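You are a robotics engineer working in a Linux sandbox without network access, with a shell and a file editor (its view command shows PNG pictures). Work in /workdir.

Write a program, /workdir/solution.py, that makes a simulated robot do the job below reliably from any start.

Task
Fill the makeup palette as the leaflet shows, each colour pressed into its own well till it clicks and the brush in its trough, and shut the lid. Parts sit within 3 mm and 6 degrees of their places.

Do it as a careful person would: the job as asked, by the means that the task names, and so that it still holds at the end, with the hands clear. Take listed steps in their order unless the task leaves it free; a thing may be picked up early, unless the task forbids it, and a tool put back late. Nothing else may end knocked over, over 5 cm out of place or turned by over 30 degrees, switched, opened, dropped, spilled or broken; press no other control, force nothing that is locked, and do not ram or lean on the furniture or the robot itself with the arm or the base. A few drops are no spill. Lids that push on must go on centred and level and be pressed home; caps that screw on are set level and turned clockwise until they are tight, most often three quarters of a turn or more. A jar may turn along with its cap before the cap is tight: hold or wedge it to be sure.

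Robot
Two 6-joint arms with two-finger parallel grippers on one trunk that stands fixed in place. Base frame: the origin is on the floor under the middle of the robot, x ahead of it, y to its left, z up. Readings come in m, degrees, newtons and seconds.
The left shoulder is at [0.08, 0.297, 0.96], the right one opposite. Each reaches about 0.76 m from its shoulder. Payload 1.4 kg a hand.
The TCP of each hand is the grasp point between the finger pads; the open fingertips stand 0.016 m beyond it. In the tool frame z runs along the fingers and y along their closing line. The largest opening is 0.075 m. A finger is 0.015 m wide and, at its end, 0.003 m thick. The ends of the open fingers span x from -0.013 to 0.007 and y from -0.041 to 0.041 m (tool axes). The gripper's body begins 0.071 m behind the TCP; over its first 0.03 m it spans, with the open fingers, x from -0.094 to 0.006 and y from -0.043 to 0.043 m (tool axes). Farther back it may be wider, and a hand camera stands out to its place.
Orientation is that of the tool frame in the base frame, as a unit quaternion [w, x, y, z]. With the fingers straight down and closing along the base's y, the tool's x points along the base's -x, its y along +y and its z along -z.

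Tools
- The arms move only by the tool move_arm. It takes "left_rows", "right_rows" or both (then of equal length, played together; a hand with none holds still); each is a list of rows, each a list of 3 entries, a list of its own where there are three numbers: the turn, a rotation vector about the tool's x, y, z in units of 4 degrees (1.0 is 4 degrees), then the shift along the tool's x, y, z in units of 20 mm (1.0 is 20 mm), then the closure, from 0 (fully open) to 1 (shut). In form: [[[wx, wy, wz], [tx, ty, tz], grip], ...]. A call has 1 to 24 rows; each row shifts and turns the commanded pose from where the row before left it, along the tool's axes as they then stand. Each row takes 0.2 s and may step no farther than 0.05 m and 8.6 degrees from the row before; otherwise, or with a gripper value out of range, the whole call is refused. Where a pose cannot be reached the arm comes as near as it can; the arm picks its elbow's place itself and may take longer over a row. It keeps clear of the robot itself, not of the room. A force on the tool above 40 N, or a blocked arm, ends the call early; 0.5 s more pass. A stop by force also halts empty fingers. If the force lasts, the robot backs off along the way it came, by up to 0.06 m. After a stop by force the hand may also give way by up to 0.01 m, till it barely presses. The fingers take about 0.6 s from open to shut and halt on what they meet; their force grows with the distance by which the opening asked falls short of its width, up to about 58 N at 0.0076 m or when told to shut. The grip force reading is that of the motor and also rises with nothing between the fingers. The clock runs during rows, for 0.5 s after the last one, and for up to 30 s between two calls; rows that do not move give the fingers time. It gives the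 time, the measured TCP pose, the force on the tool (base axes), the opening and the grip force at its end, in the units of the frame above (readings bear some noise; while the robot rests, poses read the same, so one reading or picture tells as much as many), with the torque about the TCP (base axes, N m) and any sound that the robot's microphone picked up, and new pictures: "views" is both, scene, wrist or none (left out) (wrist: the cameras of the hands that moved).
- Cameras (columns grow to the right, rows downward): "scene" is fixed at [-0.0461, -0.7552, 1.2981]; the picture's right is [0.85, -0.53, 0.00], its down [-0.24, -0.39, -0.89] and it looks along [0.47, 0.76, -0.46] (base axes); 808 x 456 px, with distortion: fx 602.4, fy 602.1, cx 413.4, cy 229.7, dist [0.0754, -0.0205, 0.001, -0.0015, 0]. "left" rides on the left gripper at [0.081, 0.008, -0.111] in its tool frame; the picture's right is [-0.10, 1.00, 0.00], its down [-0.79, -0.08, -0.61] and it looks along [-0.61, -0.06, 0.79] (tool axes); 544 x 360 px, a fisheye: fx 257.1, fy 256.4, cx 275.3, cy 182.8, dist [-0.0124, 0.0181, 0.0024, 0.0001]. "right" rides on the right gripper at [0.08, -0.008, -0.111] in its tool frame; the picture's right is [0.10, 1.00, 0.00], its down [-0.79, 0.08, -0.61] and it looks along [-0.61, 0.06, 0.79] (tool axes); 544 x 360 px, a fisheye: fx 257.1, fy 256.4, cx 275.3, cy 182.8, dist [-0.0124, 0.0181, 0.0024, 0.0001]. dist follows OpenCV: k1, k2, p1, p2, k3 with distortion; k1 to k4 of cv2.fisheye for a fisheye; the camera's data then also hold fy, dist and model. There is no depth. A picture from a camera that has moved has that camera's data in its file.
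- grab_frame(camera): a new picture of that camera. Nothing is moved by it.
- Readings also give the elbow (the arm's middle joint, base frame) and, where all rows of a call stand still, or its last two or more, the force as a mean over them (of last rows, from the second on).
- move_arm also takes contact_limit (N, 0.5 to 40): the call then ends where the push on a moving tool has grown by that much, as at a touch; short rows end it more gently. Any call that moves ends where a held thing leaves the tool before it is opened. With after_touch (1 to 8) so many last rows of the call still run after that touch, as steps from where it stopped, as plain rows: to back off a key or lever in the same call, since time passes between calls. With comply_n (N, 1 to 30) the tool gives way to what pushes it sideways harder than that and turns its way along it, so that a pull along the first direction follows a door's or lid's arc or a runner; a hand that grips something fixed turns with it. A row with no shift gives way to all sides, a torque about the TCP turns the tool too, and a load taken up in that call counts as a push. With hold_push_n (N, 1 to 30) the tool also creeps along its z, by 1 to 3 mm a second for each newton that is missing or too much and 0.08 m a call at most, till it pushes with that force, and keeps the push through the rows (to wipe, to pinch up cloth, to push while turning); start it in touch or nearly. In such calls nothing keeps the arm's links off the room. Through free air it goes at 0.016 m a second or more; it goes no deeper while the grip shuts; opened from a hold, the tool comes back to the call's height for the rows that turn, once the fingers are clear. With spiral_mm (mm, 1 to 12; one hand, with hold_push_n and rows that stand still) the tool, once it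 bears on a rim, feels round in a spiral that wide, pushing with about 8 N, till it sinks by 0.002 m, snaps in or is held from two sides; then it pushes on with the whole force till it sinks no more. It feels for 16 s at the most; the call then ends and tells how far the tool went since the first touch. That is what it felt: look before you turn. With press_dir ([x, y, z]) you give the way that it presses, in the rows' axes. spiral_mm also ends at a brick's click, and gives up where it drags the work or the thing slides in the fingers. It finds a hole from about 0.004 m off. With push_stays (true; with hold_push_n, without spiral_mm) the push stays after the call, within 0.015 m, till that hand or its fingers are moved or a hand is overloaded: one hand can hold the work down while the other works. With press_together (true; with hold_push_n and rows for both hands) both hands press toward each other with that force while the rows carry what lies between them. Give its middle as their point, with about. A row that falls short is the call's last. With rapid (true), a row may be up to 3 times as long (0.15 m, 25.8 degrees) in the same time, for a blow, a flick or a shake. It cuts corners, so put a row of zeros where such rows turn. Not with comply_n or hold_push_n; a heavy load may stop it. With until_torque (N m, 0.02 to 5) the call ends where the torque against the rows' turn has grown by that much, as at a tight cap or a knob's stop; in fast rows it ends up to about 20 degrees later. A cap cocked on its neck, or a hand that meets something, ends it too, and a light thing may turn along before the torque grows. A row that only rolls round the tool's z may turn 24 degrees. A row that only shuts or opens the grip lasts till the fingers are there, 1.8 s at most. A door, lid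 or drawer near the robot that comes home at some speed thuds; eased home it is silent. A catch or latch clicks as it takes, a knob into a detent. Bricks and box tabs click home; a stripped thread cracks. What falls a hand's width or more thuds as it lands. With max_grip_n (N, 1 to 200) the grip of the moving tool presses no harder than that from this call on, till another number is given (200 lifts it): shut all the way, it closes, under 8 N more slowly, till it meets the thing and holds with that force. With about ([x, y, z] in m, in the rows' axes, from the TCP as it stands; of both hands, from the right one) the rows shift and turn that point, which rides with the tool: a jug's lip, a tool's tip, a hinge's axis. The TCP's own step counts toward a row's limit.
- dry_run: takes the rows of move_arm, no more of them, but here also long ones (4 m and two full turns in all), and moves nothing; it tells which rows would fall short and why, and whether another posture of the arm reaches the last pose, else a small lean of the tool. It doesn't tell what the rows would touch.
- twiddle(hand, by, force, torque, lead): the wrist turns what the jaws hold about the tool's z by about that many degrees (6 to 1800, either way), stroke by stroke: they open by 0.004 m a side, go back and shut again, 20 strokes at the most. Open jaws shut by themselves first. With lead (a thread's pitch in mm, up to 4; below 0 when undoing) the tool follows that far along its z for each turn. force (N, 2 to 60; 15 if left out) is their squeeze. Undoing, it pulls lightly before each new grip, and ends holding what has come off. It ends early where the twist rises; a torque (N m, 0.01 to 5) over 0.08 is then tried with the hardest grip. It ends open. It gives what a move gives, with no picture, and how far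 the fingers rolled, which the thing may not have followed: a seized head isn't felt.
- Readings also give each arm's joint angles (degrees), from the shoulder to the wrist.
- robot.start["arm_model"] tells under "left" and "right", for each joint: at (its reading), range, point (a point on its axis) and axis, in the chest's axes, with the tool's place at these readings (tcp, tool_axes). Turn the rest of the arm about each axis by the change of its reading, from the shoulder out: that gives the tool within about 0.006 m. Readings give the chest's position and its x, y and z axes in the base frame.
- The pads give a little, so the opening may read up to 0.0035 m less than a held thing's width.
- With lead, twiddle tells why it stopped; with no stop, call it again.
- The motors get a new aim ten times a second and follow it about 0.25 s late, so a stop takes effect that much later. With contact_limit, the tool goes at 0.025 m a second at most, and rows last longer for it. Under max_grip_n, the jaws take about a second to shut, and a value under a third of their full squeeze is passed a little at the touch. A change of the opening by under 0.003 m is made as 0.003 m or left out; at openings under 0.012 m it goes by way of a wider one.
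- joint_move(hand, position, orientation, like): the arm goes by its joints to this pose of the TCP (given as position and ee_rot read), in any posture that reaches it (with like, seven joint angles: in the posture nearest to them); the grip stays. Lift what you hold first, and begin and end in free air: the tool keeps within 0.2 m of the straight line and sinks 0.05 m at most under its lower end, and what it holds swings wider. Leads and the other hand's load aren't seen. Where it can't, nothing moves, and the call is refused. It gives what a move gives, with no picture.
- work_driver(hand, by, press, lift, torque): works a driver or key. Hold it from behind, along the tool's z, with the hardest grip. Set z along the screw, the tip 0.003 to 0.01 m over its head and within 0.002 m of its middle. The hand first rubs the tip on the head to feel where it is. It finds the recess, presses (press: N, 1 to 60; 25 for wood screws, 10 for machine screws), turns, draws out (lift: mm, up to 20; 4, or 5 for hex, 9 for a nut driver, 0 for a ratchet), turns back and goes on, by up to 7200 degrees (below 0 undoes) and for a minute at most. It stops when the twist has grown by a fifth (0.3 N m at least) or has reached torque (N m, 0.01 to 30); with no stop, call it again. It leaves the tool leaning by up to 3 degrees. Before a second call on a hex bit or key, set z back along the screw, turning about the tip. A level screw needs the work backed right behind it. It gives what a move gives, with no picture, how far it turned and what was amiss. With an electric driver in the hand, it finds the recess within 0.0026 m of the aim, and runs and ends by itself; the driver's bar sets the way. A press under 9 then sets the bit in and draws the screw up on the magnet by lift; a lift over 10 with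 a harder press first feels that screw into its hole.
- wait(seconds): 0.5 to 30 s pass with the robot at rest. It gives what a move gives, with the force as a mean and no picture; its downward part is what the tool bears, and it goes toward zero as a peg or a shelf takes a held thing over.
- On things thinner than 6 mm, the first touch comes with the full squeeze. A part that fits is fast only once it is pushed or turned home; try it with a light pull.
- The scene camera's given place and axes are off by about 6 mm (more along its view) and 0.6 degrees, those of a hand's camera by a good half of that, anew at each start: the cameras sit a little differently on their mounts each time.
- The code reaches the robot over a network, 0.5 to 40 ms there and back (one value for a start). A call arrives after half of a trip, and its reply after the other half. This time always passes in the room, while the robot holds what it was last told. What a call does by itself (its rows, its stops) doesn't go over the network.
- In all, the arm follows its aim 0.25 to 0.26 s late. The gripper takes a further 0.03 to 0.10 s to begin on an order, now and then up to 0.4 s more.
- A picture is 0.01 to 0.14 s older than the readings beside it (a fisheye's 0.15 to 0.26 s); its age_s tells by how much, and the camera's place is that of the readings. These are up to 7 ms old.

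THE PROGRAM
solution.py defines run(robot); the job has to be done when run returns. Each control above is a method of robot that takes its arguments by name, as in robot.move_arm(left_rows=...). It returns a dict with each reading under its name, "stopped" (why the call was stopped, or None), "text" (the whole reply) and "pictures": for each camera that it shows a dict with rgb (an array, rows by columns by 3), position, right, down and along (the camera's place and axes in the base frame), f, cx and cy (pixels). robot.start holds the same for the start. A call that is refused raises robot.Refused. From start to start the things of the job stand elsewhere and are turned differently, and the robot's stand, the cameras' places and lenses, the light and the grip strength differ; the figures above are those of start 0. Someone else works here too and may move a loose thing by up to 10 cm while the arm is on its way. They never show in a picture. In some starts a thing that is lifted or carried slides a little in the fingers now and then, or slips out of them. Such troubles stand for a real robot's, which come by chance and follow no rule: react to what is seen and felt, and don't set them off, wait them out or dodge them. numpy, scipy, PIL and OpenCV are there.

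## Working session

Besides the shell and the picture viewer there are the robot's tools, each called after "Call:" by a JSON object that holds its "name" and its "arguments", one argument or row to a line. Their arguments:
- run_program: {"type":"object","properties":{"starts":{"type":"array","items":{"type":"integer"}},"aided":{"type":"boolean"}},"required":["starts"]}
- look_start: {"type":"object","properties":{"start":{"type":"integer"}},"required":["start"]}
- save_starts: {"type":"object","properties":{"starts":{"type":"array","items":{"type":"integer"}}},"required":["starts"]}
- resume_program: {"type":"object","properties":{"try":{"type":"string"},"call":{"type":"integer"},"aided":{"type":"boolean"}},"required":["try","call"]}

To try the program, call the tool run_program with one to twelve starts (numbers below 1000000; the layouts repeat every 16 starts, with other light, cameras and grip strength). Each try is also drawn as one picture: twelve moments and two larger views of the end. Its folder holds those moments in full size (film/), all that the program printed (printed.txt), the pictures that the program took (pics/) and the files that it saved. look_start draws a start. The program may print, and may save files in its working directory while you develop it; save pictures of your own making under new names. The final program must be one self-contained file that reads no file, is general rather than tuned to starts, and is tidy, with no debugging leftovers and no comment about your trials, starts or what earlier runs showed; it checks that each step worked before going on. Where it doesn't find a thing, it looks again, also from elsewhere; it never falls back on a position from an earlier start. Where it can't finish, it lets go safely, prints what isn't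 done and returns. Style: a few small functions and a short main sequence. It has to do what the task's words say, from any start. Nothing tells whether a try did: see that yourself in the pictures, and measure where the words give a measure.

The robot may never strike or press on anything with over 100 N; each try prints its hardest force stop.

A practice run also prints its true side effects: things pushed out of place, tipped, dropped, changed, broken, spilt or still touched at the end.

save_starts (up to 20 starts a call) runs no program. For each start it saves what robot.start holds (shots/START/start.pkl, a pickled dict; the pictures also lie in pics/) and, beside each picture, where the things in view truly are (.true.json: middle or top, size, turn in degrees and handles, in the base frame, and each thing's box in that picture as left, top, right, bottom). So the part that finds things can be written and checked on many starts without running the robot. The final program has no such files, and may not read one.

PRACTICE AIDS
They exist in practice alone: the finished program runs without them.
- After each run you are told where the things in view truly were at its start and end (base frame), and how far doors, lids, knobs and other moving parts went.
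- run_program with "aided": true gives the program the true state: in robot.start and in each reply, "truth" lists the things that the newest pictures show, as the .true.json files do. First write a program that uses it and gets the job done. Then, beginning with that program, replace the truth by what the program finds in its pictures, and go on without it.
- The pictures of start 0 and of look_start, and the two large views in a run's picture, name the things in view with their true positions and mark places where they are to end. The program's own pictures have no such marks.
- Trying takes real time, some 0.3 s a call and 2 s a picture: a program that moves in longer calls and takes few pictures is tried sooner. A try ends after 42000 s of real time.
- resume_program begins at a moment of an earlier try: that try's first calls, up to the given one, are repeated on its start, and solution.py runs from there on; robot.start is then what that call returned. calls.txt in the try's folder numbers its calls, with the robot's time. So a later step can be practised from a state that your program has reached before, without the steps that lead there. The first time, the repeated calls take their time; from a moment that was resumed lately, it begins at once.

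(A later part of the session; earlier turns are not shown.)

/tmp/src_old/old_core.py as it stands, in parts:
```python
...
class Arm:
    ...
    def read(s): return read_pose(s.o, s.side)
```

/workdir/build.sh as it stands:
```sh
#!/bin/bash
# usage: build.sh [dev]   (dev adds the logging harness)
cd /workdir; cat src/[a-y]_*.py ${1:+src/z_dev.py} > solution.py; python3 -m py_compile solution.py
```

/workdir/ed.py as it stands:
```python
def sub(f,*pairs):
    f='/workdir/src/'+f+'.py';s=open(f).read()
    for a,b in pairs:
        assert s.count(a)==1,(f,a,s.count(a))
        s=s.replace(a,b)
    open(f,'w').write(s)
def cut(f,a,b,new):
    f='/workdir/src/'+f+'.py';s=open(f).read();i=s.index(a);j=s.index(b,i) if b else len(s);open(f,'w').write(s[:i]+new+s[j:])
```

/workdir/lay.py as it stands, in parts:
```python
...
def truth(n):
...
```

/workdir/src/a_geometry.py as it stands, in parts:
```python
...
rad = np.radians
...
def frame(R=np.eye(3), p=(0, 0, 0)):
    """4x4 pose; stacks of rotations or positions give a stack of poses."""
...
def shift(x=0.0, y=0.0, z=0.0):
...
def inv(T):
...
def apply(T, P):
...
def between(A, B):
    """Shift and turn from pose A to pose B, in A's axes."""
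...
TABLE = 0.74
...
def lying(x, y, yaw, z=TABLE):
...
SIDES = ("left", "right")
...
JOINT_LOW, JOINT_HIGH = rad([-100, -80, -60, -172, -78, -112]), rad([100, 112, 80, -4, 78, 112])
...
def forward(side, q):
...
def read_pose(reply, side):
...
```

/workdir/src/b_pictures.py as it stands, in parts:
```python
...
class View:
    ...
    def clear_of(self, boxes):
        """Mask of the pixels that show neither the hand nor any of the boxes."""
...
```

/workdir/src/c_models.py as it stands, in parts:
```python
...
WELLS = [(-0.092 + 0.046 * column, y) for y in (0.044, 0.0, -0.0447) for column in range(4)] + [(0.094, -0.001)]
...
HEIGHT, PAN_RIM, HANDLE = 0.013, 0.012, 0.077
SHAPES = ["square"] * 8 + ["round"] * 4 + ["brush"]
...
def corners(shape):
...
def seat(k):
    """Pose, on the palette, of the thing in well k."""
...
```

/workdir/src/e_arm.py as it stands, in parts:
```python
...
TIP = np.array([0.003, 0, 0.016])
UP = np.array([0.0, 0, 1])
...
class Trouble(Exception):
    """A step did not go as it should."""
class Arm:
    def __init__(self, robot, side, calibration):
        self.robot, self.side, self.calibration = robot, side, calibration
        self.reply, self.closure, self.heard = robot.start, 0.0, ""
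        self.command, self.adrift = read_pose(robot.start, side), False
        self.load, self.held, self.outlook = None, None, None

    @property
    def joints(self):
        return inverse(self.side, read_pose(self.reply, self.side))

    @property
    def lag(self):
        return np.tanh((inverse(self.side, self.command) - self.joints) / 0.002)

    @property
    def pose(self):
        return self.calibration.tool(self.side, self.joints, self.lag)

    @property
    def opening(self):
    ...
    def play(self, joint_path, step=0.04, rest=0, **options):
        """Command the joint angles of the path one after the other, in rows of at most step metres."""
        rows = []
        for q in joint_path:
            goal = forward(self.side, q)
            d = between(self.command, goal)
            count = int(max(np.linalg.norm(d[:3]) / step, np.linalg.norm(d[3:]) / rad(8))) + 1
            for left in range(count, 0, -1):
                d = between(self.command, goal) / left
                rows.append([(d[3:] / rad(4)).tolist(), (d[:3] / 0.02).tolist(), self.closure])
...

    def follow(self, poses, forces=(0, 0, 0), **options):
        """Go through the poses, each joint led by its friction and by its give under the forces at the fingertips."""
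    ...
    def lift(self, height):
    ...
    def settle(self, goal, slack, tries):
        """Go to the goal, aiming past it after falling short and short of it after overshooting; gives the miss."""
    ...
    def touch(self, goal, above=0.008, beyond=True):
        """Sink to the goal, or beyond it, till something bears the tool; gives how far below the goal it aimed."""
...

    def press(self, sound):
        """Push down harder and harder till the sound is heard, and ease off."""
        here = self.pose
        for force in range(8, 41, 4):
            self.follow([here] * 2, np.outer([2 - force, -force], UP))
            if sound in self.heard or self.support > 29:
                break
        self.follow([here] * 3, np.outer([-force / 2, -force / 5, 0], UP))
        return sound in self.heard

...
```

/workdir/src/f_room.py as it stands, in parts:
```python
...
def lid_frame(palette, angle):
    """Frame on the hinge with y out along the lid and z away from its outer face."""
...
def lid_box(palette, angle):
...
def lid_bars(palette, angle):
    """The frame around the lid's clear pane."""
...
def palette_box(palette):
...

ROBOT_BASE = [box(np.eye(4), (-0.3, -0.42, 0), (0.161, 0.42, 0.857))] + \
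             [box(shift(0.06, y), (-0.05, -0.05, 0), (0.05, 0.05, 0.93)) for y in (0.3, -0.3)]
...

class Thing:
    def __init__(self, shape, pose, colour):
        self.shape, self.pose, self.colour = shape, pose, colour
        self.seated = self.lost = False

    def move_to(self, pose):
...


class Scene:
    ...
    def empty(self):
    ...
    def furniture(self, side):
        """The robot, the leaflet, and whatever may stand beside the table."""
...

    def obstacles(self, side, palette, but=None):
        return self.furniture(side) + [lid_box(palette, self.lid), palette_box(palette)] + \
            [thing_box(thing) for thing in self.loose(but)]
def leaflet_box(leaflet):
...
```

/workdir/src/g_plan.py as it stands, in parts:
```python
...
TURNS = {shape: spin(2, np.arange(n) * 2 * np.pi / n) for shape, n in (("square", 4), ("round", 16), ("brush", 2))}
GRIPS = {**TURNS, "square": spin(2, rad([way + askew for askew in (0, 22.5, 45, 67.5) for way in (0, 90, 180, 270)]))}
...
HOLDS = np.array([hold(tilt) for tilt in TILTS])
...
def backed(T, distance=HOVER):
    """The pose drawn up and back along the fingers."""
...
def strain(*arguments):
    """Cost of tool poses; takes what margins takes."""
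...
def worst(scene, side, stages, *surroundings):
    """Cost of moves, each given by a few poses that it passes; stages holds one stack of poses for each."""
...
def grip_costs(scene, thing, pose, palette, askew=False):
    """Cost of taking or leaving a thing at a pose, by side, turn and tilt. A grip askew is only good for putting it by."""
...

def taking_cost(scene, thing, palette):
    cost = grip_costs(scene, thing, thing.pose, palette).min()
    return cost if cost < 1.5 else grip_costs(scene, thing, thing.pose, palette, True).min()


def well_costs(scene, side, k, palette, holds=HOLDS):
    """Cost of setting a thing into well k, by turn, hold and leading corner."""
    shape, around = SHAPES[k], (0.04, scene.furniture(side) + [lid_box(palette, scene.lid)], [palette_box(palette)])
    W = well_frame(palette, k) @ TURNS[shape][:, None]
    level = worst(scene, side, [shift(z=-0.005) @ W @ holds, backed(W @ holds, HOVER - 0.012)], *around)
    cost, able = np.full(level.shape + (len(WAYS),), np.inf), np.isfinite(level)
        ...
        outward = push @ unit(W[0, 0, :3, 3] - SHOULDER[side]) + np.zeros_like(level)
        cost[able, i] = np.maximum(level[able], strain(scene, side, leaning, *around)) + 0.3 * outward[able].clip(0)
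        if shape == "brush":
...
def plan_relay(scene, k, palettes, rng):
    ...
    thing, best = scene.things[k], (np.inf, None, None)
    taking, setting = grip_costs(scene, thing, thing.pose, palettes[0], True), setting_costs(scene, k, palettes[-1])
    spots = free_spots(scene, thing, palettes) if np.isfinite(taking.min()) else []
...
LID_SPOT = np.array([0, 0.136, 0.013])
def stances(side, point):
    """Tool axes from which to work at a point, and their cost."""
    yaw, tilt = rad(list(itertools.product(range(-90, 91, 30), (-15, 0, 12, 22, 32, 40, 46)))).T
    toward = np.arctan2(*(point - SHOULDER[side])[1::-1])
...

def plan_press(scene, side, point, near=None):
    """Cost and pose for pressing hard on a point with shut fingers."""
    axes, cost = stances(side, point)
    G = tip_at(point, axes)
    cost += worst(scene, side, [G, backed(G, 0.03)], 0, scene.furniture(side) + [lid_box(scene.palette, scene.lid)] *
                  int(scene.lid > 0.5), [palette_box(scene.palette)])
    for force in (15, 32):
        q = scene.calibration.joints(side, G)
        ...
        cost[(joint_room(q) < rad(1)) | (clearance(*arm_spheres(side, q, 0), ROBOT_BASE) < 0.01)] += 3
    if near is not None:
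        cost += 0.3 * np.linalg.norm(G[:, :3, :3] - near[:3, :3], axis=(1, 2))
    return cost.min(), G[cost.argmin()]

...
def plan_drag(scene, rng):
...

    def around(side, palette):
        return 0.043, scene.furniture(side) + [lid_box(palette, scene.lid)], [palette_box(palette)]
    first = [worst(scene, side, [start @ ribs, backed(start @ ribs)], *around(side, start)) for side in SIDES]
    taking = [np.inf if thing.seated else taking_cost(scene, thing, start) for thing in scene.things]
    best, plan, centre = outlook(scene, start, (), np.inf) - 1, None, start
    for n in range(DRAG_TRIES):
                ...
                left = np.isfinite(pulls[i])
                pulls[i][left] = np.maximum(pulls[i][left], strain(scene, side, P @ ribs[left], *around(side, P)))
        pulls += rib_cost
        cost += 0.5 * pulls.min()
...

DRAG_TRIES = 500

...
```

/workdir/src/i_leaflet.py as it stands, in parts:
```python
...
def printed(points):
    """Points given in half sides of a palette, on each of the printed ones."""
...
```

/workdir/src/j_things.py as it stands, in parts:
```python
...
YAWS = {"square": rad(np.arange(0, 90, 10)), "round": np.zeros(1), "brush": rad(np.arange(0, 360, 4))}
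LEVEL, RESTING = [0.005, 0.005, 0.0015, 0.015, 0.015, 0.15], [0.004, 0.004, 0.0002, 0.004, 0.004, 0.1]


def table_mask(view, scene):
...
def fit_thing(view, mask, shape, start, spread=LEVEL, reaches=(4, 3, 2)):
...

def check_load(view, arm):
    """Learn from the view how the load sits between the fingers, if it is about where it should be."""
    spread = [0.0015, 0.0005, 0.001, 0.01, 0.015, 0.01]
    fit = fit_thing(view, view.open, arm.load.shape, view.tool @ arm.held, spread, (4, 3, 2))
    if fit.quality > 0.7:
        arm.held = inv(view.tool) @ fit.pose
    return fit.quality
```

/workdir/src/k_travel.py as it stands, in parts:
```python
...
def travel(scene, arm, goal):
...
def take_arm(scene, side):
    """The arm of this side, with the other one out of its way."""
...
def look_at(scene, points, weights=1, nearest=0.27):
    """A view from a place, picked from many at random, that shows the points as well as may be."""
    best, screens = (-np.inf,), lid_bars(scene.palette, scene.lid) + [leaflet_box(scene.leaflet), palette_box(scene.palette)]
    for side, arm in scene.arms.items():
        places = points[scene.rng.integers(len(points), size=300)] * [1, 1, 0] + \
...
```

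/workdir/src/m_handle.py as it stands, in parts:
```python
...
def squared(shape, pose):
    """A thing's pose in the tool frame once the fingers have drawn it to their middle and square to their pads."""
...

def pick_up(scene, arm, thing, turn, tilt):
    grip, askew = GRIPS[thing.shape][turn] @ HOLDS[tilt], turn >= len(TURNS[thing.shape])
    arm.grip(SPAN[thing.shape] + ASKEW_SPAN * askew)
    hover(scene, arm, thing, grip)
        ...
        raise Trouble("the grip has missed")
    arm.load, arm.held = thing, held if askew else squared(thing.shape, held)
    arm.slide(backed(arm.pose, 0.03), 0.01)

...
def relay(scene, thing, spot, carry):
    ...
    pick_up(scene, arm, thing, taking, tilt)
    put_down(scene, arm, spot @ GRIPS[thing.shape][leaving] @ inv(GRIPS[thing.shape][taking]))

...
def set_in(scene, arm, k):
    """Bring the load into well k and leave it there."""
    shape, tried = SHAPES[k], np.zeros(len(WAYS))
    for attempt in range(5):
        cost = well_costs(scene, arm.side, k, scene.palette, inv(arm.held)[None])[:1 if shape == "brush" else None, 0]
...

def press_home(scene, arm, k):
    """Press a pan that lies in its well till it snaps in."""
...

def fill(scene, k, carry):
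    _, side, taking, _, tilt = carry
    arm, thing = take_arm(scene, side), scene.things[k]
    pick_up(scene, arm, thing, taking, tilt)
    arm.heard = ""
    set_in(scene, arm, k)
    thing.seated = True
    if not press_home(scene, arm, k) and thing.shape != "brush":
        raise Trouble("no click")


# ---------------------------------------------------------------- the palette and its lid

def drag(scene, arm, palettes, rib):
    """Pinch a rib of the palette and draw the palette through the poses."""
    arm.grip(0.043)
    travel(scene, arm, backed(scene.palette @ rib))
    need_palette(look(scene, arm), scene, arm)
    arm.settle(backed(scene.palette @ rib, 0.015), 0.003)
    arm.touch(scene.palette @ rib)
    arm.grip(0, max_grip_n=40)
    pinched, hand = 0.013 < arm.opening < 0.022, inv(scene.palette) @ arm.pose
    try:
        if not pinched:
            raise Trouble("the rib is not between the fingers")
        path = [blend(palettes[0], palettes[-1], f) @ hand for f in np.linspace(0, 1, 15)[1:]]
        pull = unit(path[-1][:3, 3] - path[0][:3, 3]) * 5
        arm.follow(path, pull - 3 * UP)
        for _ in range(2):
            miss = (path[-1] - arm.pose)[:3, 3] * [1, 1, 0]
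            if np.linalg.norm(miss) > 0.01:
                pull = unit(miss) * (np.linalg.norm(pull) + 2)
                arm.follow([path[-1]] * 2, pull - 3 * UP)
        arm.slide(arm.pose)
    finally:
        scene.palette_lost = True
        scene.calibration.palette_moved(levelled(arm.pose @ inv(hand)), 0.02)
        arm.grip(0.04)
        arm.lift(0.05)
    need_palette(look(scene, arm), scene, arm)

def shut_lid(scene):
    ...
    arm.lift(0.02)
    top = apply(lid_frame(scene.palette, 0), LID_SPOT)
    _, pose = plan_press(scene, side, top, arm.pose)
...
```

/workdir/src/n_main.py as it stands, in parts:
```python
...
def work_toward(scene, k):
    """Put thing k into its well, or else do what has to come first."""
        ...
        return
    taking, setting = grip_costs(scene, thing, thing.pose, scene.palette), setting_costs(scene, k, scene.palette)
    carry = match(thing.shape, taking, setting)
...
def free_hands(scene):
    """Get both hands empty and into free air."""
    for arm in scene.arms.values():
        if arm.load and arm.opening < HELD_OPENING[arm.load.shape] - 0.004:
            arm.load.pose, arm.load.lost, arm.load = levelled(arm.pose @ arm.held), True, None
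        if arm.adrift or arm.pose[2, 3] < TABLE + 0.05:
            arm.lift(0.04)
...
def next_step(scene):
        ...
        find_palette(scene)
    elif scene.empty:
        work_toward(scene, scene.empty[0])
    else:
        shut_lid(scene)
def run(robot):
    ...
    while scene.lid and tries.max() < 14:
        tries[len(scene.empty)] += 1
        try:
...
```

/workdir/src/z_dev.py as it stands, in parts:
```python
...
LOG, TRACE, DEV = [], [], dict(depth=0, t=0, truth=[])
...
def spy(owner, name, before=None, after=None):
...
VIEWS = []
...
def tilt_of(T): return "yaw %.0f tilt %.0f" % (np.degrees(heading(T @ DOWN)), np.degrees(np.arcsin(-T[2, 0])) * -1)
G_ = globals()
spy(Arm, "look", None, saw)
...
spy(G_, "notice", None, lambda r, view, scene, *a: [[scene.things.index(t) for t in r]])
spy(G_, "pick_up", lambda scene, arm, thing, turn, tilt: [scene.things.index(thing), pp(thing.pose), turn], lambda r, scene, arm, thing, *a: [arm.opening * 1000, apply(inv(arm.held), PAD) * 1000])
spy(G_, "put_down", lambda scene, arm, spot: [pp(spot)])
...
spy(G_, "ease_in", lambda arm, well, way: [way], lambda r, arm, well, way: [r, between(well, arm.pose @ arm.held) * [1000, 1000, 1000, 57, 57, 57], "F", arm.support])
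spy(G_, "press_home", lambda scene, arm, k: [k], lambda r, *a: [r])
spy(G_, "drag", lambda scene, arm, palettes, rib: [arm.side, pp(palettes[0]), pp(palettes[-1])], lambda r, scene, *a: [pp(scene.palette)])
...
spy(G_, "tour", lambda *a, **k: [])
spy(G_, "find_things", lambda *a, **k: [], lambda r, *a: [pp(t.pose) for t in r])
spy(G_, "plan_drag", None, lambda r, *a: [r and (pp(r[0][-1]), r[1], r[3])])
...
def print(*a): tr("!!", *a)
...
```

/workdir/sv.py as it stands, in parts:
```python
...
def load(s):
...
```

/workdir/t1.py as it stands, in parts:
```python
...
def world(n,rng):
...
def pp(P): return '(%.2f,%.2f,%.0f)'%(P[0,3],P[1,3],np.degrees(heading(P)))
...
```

View /workdir/v/a.png

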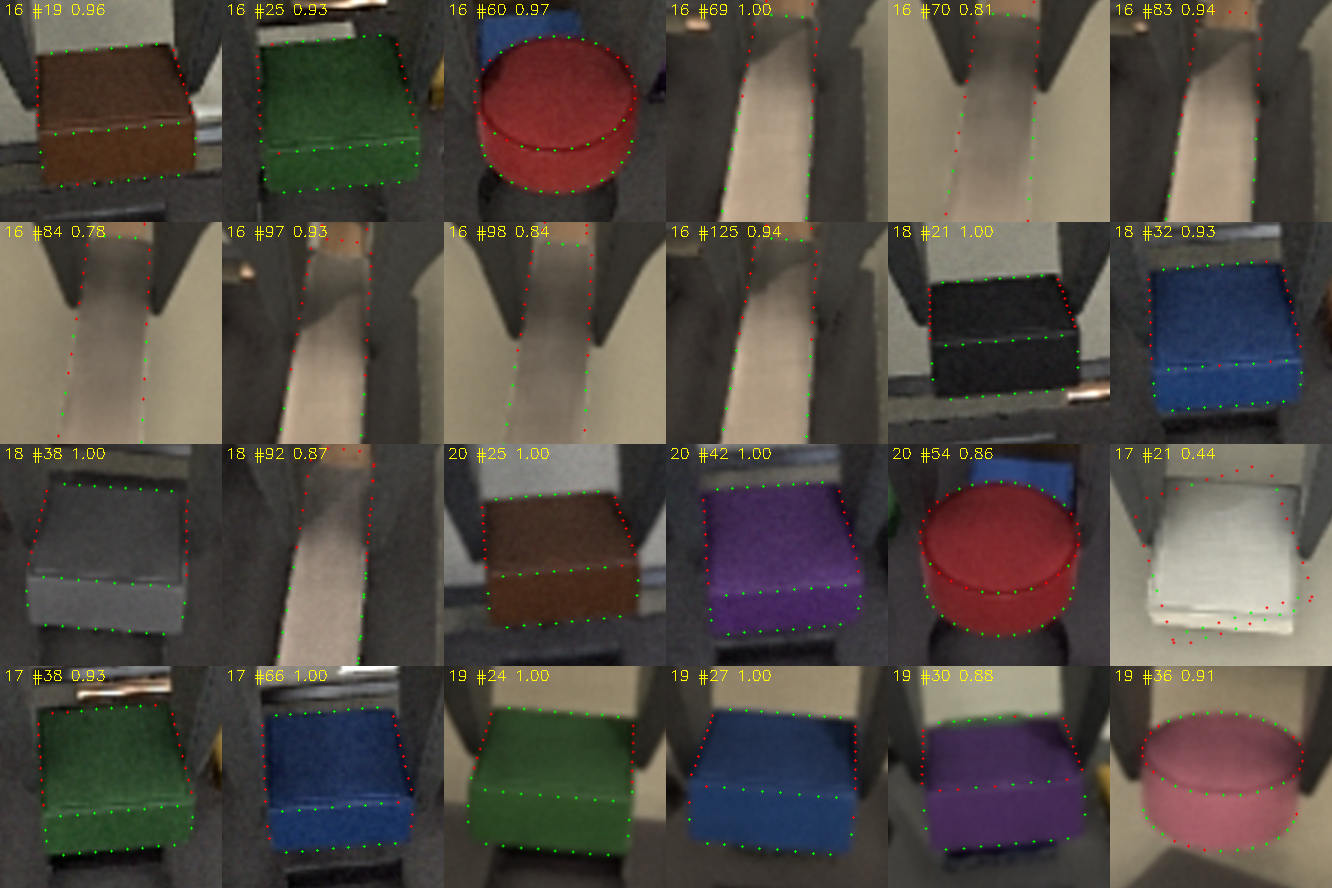

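```bash
cd /workdir && export OMP_NUM_THREADS=1 OPENBLAS_NUM_THREADS=1 && cat > t2.py <<'E'
from rl import *
import re
np.set_printoptions(precision=1,suppress=True,linewidth=200)
out=[]
for r in sorted(glob.glob('runs/02[12]*')):
    d=pickle.load(open(r+'/log.pkl','rb'));L=open(r+'/trace.txt').read().split('\n')
    for i,l in enumerate(L):
        if 'press ->' in l:
            j=max(k for k in range(i) if 'touch ->' in L[k]);a=int(L[j].split()[1]);b=int(l.split()[1])
            side='left' if 'left_rows' in d['log'][a]['kw'] else 'right'
            tip=lambda n:apply(read_pose(d['log'][n]['o'],side),TIP)
            D=np.array([tip(n)-tip(a-1) for n in range(a,b-1)])*1000
            out.append((np.linalg.norm(D[:,:2],axis=1).max(),-D[:,2].min(),len(D),'True' in l))
out=np.array(out);print(len(out));print(np.sort(out[:,0])[-20:],np.median(out[:,0]));print(np.sort(out[:,1])[-20:],np.median(out[:,1]));print(np.bincount(out[:,2].astype(int)))
E
python3 t2.py
```

```text
79
[3.6 3.7 3.8 4.1 4.1 4.2 4.3 4.3 4.3 4.4 4.4 4.5 4.6 4.8 5.3 6.1 7.1 7.3 7.9 8.3] 2.5988551032926677
[ 6.1  6.2  6.4  6.5  6.5  6.6  6.6  6.7  6.8  8.2  8.6  8.6  8.7  8.7  9.2 10.1 10.7 11.7 13.6 14.9] 4.535429065510188
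[ 0  1  2 22 38 13  0  0  3]
```

```bash
cd /workdir && export OMP_NUM_THREADS=1 OPENBLAS_NUM_THREADS=1 && cat > /tmp/e.py <<'E'
import sys;sys.path.insert(0,'/workdir')
from ed import *
sub('e_arm',
("""            goal = forward(self.side, q)
""","""            goal = forward(self.side, q.clip(JOINT_LOW + 0.01, JOINT_HIGH - 0.01))
"""),
('''    def press(self, sound):
        """Push down harder and harder till the sound is heard, and ease off."""
        here = self.pose
        for force in range(8, 41, 4):
            self.follow([here] * 2, np.outer([2 - force, -force], UP))
            if sound in self.heard or self.support > 29:
                break
''','''    def press(self, sound, most=29):
        """Push down harder and harder till the sound is heard or the fingers slip, and ease off."""
        here = self.pose
        for force in range(8, 41, 4):
            self.follow([here] * 2, np.outer([2 - force, -force], UP))
            if sound in self.heard or self.support > most or np.linalg.norm(apply(self.pose, TIP) - apply(here, TIP)) > 0.017:
                break
'''))
sub('f_room',
("(-0.3, -0.42, 0), (0.161, 0.42, 0.857))","(-0.3, -0.42, TABLE), (0.161, 0.42, 0.857))"),
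("""        self.seated = self.lost = False
""","""        self.seated = self.fast = self.lost = False
        self.failed = np.zeros((len(SIDES), len(GRIPS[shape]), 1))
"""),
("""class Thing:
""","""class Thing:
    \"\"\"A pan or the brush. It is seated once it lies in its well, and fast once it has been pressed home.\"\"\"

"""))
sub('g_plan',
("""def taking_cost(scene, thing, palette):
    cost = grip_costs(scene, thing, thing.pose, palette).min()
    return cost if cost < 1.5 else grip_costs(scene, thing, thing.pose, palette, True).min()
""","""def taking_costs(scene, thing, palette, askew=False):
    return grip_costs(scene, thing, thing.pose, palette, askew) + 0.25 * thing.failed


def taking_cost(scene, thing, palette):
    cost = taking_costs(scene, thing, palette).min()
    return cost if cost < 1.5 else taking_costs(scene, thing, palette, True).min()
"""),
("grip_costs(scene, thing, thing.pose, palettes[0], True), setting","taking_costs(scene, thing, palettes[0], True), setting"),
("""    shape, around = SHAPES[k], (0.04, scene.furniture(side) + [lid_box(palette, scene.lid)], [palette_box(palette)])
""","""    shape, room = SHAPES[k], (0.04, *scene.at_palette(side, palette))
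"""),
("HOVER - 0.012)], *around)","HOVER - 0.012)], *room)"),
("strain(scene, side, leaning, *around))","strain(scene, side, leaning, *room))"),
("""
    def around(side, palette):
        return 0.043, scene.furniture(side) + [lid_box(palette, scene.lid)], [palette_box(palette)]
    first = [worst(scene, side, [start @ ribs, backed(start @ ribs)], *around(side, start)) for side in SIDES]
""","""    first = [worst(scene, side, [start @ ribs, backed(start @ ribs)], RIB_SPAN, *scene.at_palette(side, start))
             for side in SIDES]
"""),
("""                pulls[i][left] = np.maximum(pulls[i][left], strain(scene, side, P @ ribs[left], *around(side, P)))
""","""                along = strain(scene, side, P @ ribs[left], RIB_SPAN, *scene.at_palette(side, P))
                pulls[i][left] = np.maximum(pulls[i][left], along)
"""),
("DRAG_TRIES = 500","DRAG_TRIES, RIB_SPAN = 500, 0.043"),
("""    cost += worst(scene, side, [G, backed(G, 0.03)], 0, scene.furniture(side) + [lid_box(scene.palette, scene.lid)] *
                  int(scene.lid > 0.5), [palette_box(scene.palette)])
""","""    cost += worst(scene, side, [G, backed(G, 0.03)], 0, *scene.at_palette(side, scene.palette))
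"""),
('''def plan_press(scene, side, point, near=None):
    """Cost and pose for pressing hard on a point with shut fingers."""''','''def plan_press(scene, side, point):
    """Cost and pose for pressing hard on a point with shut fingers; it counts how far the hand has to go."""'''),
("""    if near is not None:
        cost += 0.3 * np.linalg.norm(G[:, :3, :3] - near[:3, :3], axis=(1, 2))
""","""    cost += 0.3 * np.linalg.norm(G - scene.arms[side].pose, axis=(1, 2))
"""),
("""    yaw, tilt = rad(list(""","""    yaw, tilt = rad(list("""),
)
sub('f_room',
("""    def obstacles(self, side, palette, but=None):
""","""    def at_palette(self, side, palette):
        \"\"\"What a hand that works in the palette has to keep clear of, and what only its fingers may meet.\"\"\"
        return self.furniture(side) + [lid_box(palette, self.lid)] * int(self.lid > 0.3), [palette_box(palette)]

    def obstacles(self, side, palette, but=None):
"""))
cut('j_things','def check_load',None,'''def check_load(view, arm):
    """Learn from the view how the load sits between the fingers; it may have slid a little."""
    def fit_at(x, z):
        fit = fit_thing(view, view.open, arm.load.shape, view.tool @ arm.held @ shift(x, 0, z), GRIPPED)
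        return fit, np.hypot(x, 1.5 * z)
    fits = [fit_at(x, z) for x in np.arange(-0.008, 0.009, 0.004) for z in (-0.003, 0, 0.003)]
    fit, way = max(fits, key=lambda pair: pair[0].merit * (1 - 28 * pair[1]))
    if fit.quality > 0.7 + 15 * way:
        arm.held = inv(view.tool) @ fit.pose
    return fit.quality


''')
sub('j_things',("""0.004, 0.004, 0.1]
""","""0.004, 0.004, 0.1]
GRIPPED = [0.0015, 0.0005, 0.001, 0.01, 0.015, 0.01]
"""))
sub('k_travel',
("""    best, screens = (-np.inf,), lid_bars(scene.palette, scene.lid) + [leaflet_box(scene.leaflet), palette_box(scene.palette)]
""","""    best = (-np.inf,)
    screens = [*lid_bars(scene.palette, scene.lid), leaflet_box(scene.leaflet), palette_box(scene.palette), ROBOT_BASE[0]]
"""))
sub('m_handle',
("""def pick_up(scene, arm, thing, turn, tilt):
    grip, askew = GRIPS[thing.shape][turn] @ HOLDS[tilt], turn >= len(TURNS[thing.shape])
""","""def pick_up(scene, arm, thing, way, tilt):
    grip, askew = GRIPS[thing.shape][way] @ HOLDS[tilt], way >= len(TURNS[thing.shape])
    thing.failed[SIDES.index(arm.side), way] += 1
"""),
("""    arm.load, arm.held = thing, held if askew else squared(thing.shape, held)
""","""    arm.load, arm.held, thing.failed = thing, squared(thing.shape, held), 0 * thing.failed
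"""),
("""spot @ GRIPS[thing.shape][leaving] @ inv(GRIPS[thing.shape][taking]))""","""spot if thing.shape == "brush" else spot @ TURNS[thing.shape][leaving])"""),
("    for attempt in range(5):","    for attempt in range(4):"),
("    arm.grip(0.043)\n","    arm.grip(RIB_SPAN)\n"),
("0.015), 0.003)\n","0.015), 0.003, 2)\n"),
)
cut('m_handle','def press_home','# ---------------------------------------------------------------- the palette and its lid','''def fill(scene, k, carry):
    _, side, taking, _, tilt = carry
    arm, thing = take_arm(scene, side), scene.things[k]
    pick_up(scene, arm, thing, taking, tilt)
    arm.heard = ""
    set_in(scene, arm, k)
    thing.seated, thing.fast = True, "snap" in arm.heard


def push(scene, point, sound, most, above=0.01):
    """Press on a point with shut fingers; tells whether the sound came."""
    _, pose, side = min(((*plan_press(scene, side, point), side) for side in SIDES), key=lambda plan: plan[0])
    arm, aim = take_arm(scene, side), pose
    arm.grip(0)
    travel(scene, arm, backed(pose, above + 0.01))
    arm.heard = ""
    for _ in range(3):
        arm.settle(backed(aim, above), 0.003, 2)
        arm.touch(aim)
        miss = (pose - arm.pose)[:3, 3] * [1, 1, 0]
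        if np.linalg.norm(miss) < 0.0055:
            break
        aim = frame(p=0.7 * miss) @ aim
    done = arm.press(sound, most)
    arm.lift(0.03)
    return done


def lies_in_well(scene, k):
    """Whether a look shows thing k lying level in its well."""
    view = look_at(scene, apply(scene.palette @ seat(k), corners(SHAPES[k])), nearest=0.2)
    fit = fit_thing(view, view.clear_of(lid_bars(scene.palette, scene.lid)), SHAPES[k], scene.palette @ seat(k))
    return fit.quality, between(scene.palette @ seat(k), fit.pose)


def press_home(scene, k):
    """Press a pan that lies in its well till it snaps in; the brush only needs a light push."""
    thing, top = scene.things[k], apply(scene.palette @ seat(k), (0, 0, HEIGHT))
    if thing.shape == "brush":
        push(scene, top, "snap", 7)
        lies_in_well(scene, k)
        thing.fast = True
    else:
        thing.fast = push(scene, top, "snap", 29)
    if not thing.fast:
        lies_in_well(scene, k)
        raise Trouble("no click")


''')
cut('m_handle','    top = apply(lid_frame(scene.palette, 0), LID_SPOT)',None,'''    if not push(scene, apply(lid_frame(scene.palette, 0), LID_SPOT), "click", 29, 0.035):
        raise Trouble("the lid has not clicked")
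    scene.lid = 0


''')
sub('n_main',
("taking, setting = grip_costs(scene, thing, thing.pose, scene.palette), setting","taking, setting = taking_costs(scene, thing, scene.palette), setting"),
("""    for arm in scene.arms.values():
        if arm.load and arm.opening""","""    for arm in scene.arms.values():
        if arm.load:
            arm.grip(0)
        if arm.load and arm.opening"""),
("""    elif scene.empty:
        work_toward(scene, scene.empty[0])
""","""    elif scene.open_wells and scene.things[scene.open_wells[0]].seated:
        press_home(scene, scene.open_wells[0])
    elif scene.open_wells:
        work_toward(scene, scene.open_wells[0])
"""),
("tries[len(scene.empty)] += 1","tries[len(scene.open_wells)] += 1"),
)
sub('f_room',("""    @property
    def palette(self):""","""    @property
    def open_wells(self):
        return [k for k in range(len(WELLS)) if not (self.things and self.things[k].fast)]

    @property
    def palette(self):"""))
sub('z_dev',
('lambda scene, arm, thing, turn, tilt: [scene.things.index(thing), pp(thing.pose), turn]','lambda scene, arm, thing, way, tilt: [scene.things.index(thing), pp(thing.pose), way]'),
('spy(G_, "press_home", lambda scene, arm, k: [k], lambda r, *a: [r])','spy(G_, "press_home", lambda scene, k: [k])\nspy(G_, "lies_in_well", None, lambda r, *a: [r])'),
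("lambda r, *a: [pp(t.pose) for t in r])","lambda r, *a: [pp(t.pose) for t in r] + order_check(r))"),
("G_ = globals()","""def order_check(r):
    T = {}
    for v in VIEWS:
        for t in v["truth"]:
            if "yaw" in t and ("pan" in t["name"] or "brush" in t["name"]): T[t["name"]] = t
    DEV["T"] = T
    return [min(T.values(), key=lambda t: np.linalg.norm(np.array(t["centre"][:2]) - x.pose[:2, 3]))["name"] for x in r] if T else []
G_ = globals()"""))
E
python3 /tmp/e.py && ./build.sh dev && python3 lint.py; cat t1.py
```

```text
SHADOW push in well_costs
SHADOW push in ease_in
unused: {'well_rim', 'hold'}
unused attrs: {'edges'}
long lines: [610, 843, 1258, 1283, 1456, 1862] lines 1944
from lay import *
import sys
class Cal:
    def __init__(s,P): s.P=P
    def palette(s): return s.P
    def joints(s,side,T): return inverse(side,T)
LEAF={3:(.64,.33),5:(.80,.3),6:(.72,.33),7:(.78,.2),8:(.72,.33),12:(.7,.35),14:(.76,.25)}
def world(n,rng):
    sq=[];ro=[];br=[];leaf=None
    for t in truth(n):
        if 'yaw' not in t: continue
        T=lying(*t['centre'][:2],rad(t['yaw']))
        if t['name']=='makeup palette': P=T
        elif 'leaflet' in t['name']: leaf=standing(*apply(T,(0,-.0965,0))[:2],heading(T))
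        else: {'eye':sq,'blu':ro,'pal':br}[t['name'][:3]].append(T)
    S=Scene(Cal(P),{});S.leaflet=leaf if leaf is not None else standing(LEAF[n][0]-.09,LEAF[n][1],rad(-90))
    L=[sq[i] for i in rng.permutation(8)]+[ro[i] for i in rng.permutation(4)]+br
    S.things=[Thing(s,T,None) for s,T in zip(SHAPES,L)];S.map_ground();return S
def pp(P): return '(%.2f,%.2f,%.0f)'%(P[0,3],P[1,3],np.degrees(heading(P)))
if __name__=='__main__':
  for n in map(int,sys.argv[1:]):
    rng=np.random.default_rng(n);S=world(n,rng);out=[];t0=time.time()
    for k,th in enumerate(S.things):
        for it in range(7):
            tk,st=grip_costs(S,th,th.pose,S.palette),setting_costs(S,k,S.palette);d=match(th.shape,tk,st)
            if it<4 and worth_dragging(S,k) and (pl:=plan_drag(S,rng)):
                for j in pl[3]:
                    r=plan_relay(S,j,pl[0],rng);out.append('c%d:%.1f'%(j,r[0]))
                    if r[1] is not None: S.things[j].pose=r[1]
                S.calibration.P=pl[0][-1];out.append('DRAG'+pl[1][0]+pp(S.palette));continue
            if d[0]>tk.min()+st.min()+.8:
                r=plan_relay(S,k,[S.palette],rng)
                if r[0]<d[0]: th.pose=r[1];out.append('r');continue
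            out.append('%s%d:%.1f'%(d[1][0].upper(),np.degrees(TILTS[d[4]]).round(),d[0]));break
        else: out.append('STUCK')
        th.seated=True
    c=plan_closing(S,S.palette)
    print(n,*out,'lid %.1f'%c[0],'%.0fs'%(time.time()-t0),flush=True)
```

```bash
cd /workdir && export OMP_NUM_THREADS=1 OPENBLAS_NUM_THREADS=1 && cat > /tmp/e.py <<'E'
import sys;sys.path.insert(0,'/workdir')
from ed import *
sub('m_handle',("def push(scene","def press_on(scene"),("        push(scene, top","        press_on(scene, top"),("= push(scene, top","= press_on(scene, top"),
("""    if not push(scene, apply(lid_frame(scene.palette, 0), LID_SPOT), "click", 29, 0.035):""",
"""    if "click" not in arm.heard and not press_on(scene, apply(lid_frame(scene.palette, 0), LID_SPOT), "click", 29, 0.035):"""))
E
python3 /tmp/e.py; cat > t2.py <<'E'
from t1 import *
np.set_printoptions(precision=1,suppress=True,linewidth=200)
xs=[]
for n in range(16):
    xs.append(min((round(t['centre'][0],3),round(t['centre'][1],2)) for t in truth(n) if 'yaw' in t))
print(xs)
rng=np.random.default_rng(0);S=world(1,rng)
th=min(S.things,key=lambda t:t.pose[0,3]);print(pp(th.pose),th.shape)
for y in (0.048,0.15,-0.25):
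  for x in (0.176,0.18,0.184,0.19,0.2):
    r=[]
    for yaw in range(0,90,15):
        th.pose=lying(x,y,rad(yaw));S2=S.things;S.things=[th]
        r.append('%.1f/%.1f'%(grip_costs(S,th,th.pose,S.palette).min(),grip_costs(S,th,th.pose,S.palette,True).min()));S.things=S2
    print(x,y,*r)
E
python3 t2.py; grep -E "pick_up 0|!!|plan_relay" runs/022_start17*/trace.txt | head -12 | cut -c1-120
```

```text
[(0.306, 0.14), (0.188, 0.05), (0.296, 0.16), (0.263, 0.27), (0.195, -0.07), (0.411, -0.16), (0.349, 0.18), (0.409, -0.27), (0.349, -0.23), (0.236, -0.09), (0.206, 0.04), (0.247, 0.12), (0.345, 0.06), (0.332, 0.0), (0.349, -0.17), (0.309, 0.1)]
(0.19,0.05,-146) square
0.176 0.048 inf/inf inf/inf inf/inf inf/inf inf/inf inf/inf
0.18 0.048 1.0/1.0 inf/inf inf/inf inf/2.0 inf/inf inf/inf
0.184 0.048 0.8/0.8 inf/2.0 inf/2.0 inf/1.8 inf/2.0 inf/2.0
0.19 0.048 0.8/0.8 0.8/0.8 inf/1.8 inf/1.8 inf/1.8 0.8/0.8
0.2 0.048 0.8/0.8 0.8/0.8 0.8/0.8 0.9/0.9 0.8/0.8 0.8/0.8
0.176 0.15 inf/inf inf/inf inf/inf inf/inf inf/inf inf/inf
0.18 0.15 1.0/1.0 inf/inf inf/inf inf/2.0 inf/inf inf/inf
0.184 0.15 0.8/0.8 inf/2.0 inf/2.0 inf/1.8 inf/2.0 inf/2.0
0.19 0.15 0.8/0.8 0.8/0.8 inf/1.8 inf/1.8 inf/1.8 0.8/0.8
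0.2 0.15 0.8/0.8 0.8/0.8 0.8/0.8 0.9/0.9 0.8/0.8 0.8/0.8
0.176 -0.25 inf/inf inf/inf inf/inf inf/inf inf/inf inf/inf
0.18 -0.25 1.2/1.2 inf/inf inf/inf inf/2.2 inf/inf inf/inf
0.184 -0.25 1.0/1.0 inf/2.2 inf/2.2 inf/2.0 inf/2.2 inf/2.2
0.19 -0.25 0.9/0.9 0.9/0.9 inf/1.8 inf/1.9 inf/1.9 0.8/0.8
0.2 -0.25 0.8/0.8 0.8/0.8 0.8/0.8 0.9/0.9 0.8/0.8 0.8/0.8
  89.5  44 !! Trouble: a thing or its well is out of reach
 119.6  54 plan_relay -> 2.81
 119.6  54 pick_up 0 (0.183,0.052,33) 15
 147.2  73  pick_up 0 (0.237,-0.102,112) 0
 151.0  76 !! Trouble: the thing has moved
 164.4  81  pick_up 0 (0.245,-0.108,90) 0
 407.1 265 !! Trouble: the thing has moved
 427.4 273 !! Trouble: the thing has moved
 443.2 279 !! Trouble: the thing has moved
 454.2 285 !! Trouble: the thing has moved
 480.4 296 !! Trouble: the thing has moved
 615.9 377 !! Trouble: the thing has moved
```

```bash
cd /workdir && ./build.sh dev && python3 lint.py; cat > sm.sh <<'E'
#!/bin/bash
# usage: sm.sh RUN : one-line summary per start + troubles
for d in /workdir/runs/$1*; do echo "== $(basename $d) $(grep END $d/printed.txt) drags $(grep -c ' drag [lr]' $d/trace.txt) puts $(grep -c 'put_down' $d/trace.txt) ease $(grep -c 'ease_in -> True' $d/trace.txt)/$(grep -c 'ease_in ->' $d/trace.txt)"; grep -E '!!|Error' $d/trace.txt | cut -c1-${2:-110} | head -${3:-12}; done
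E
chmod +x sm.sh
```

```text
unused: {'well_rim', 'hold'}
unused attrs: {'edges'}
long lines: [610, 843, 1258, 1283, 1456, 1862] lines 1944
```

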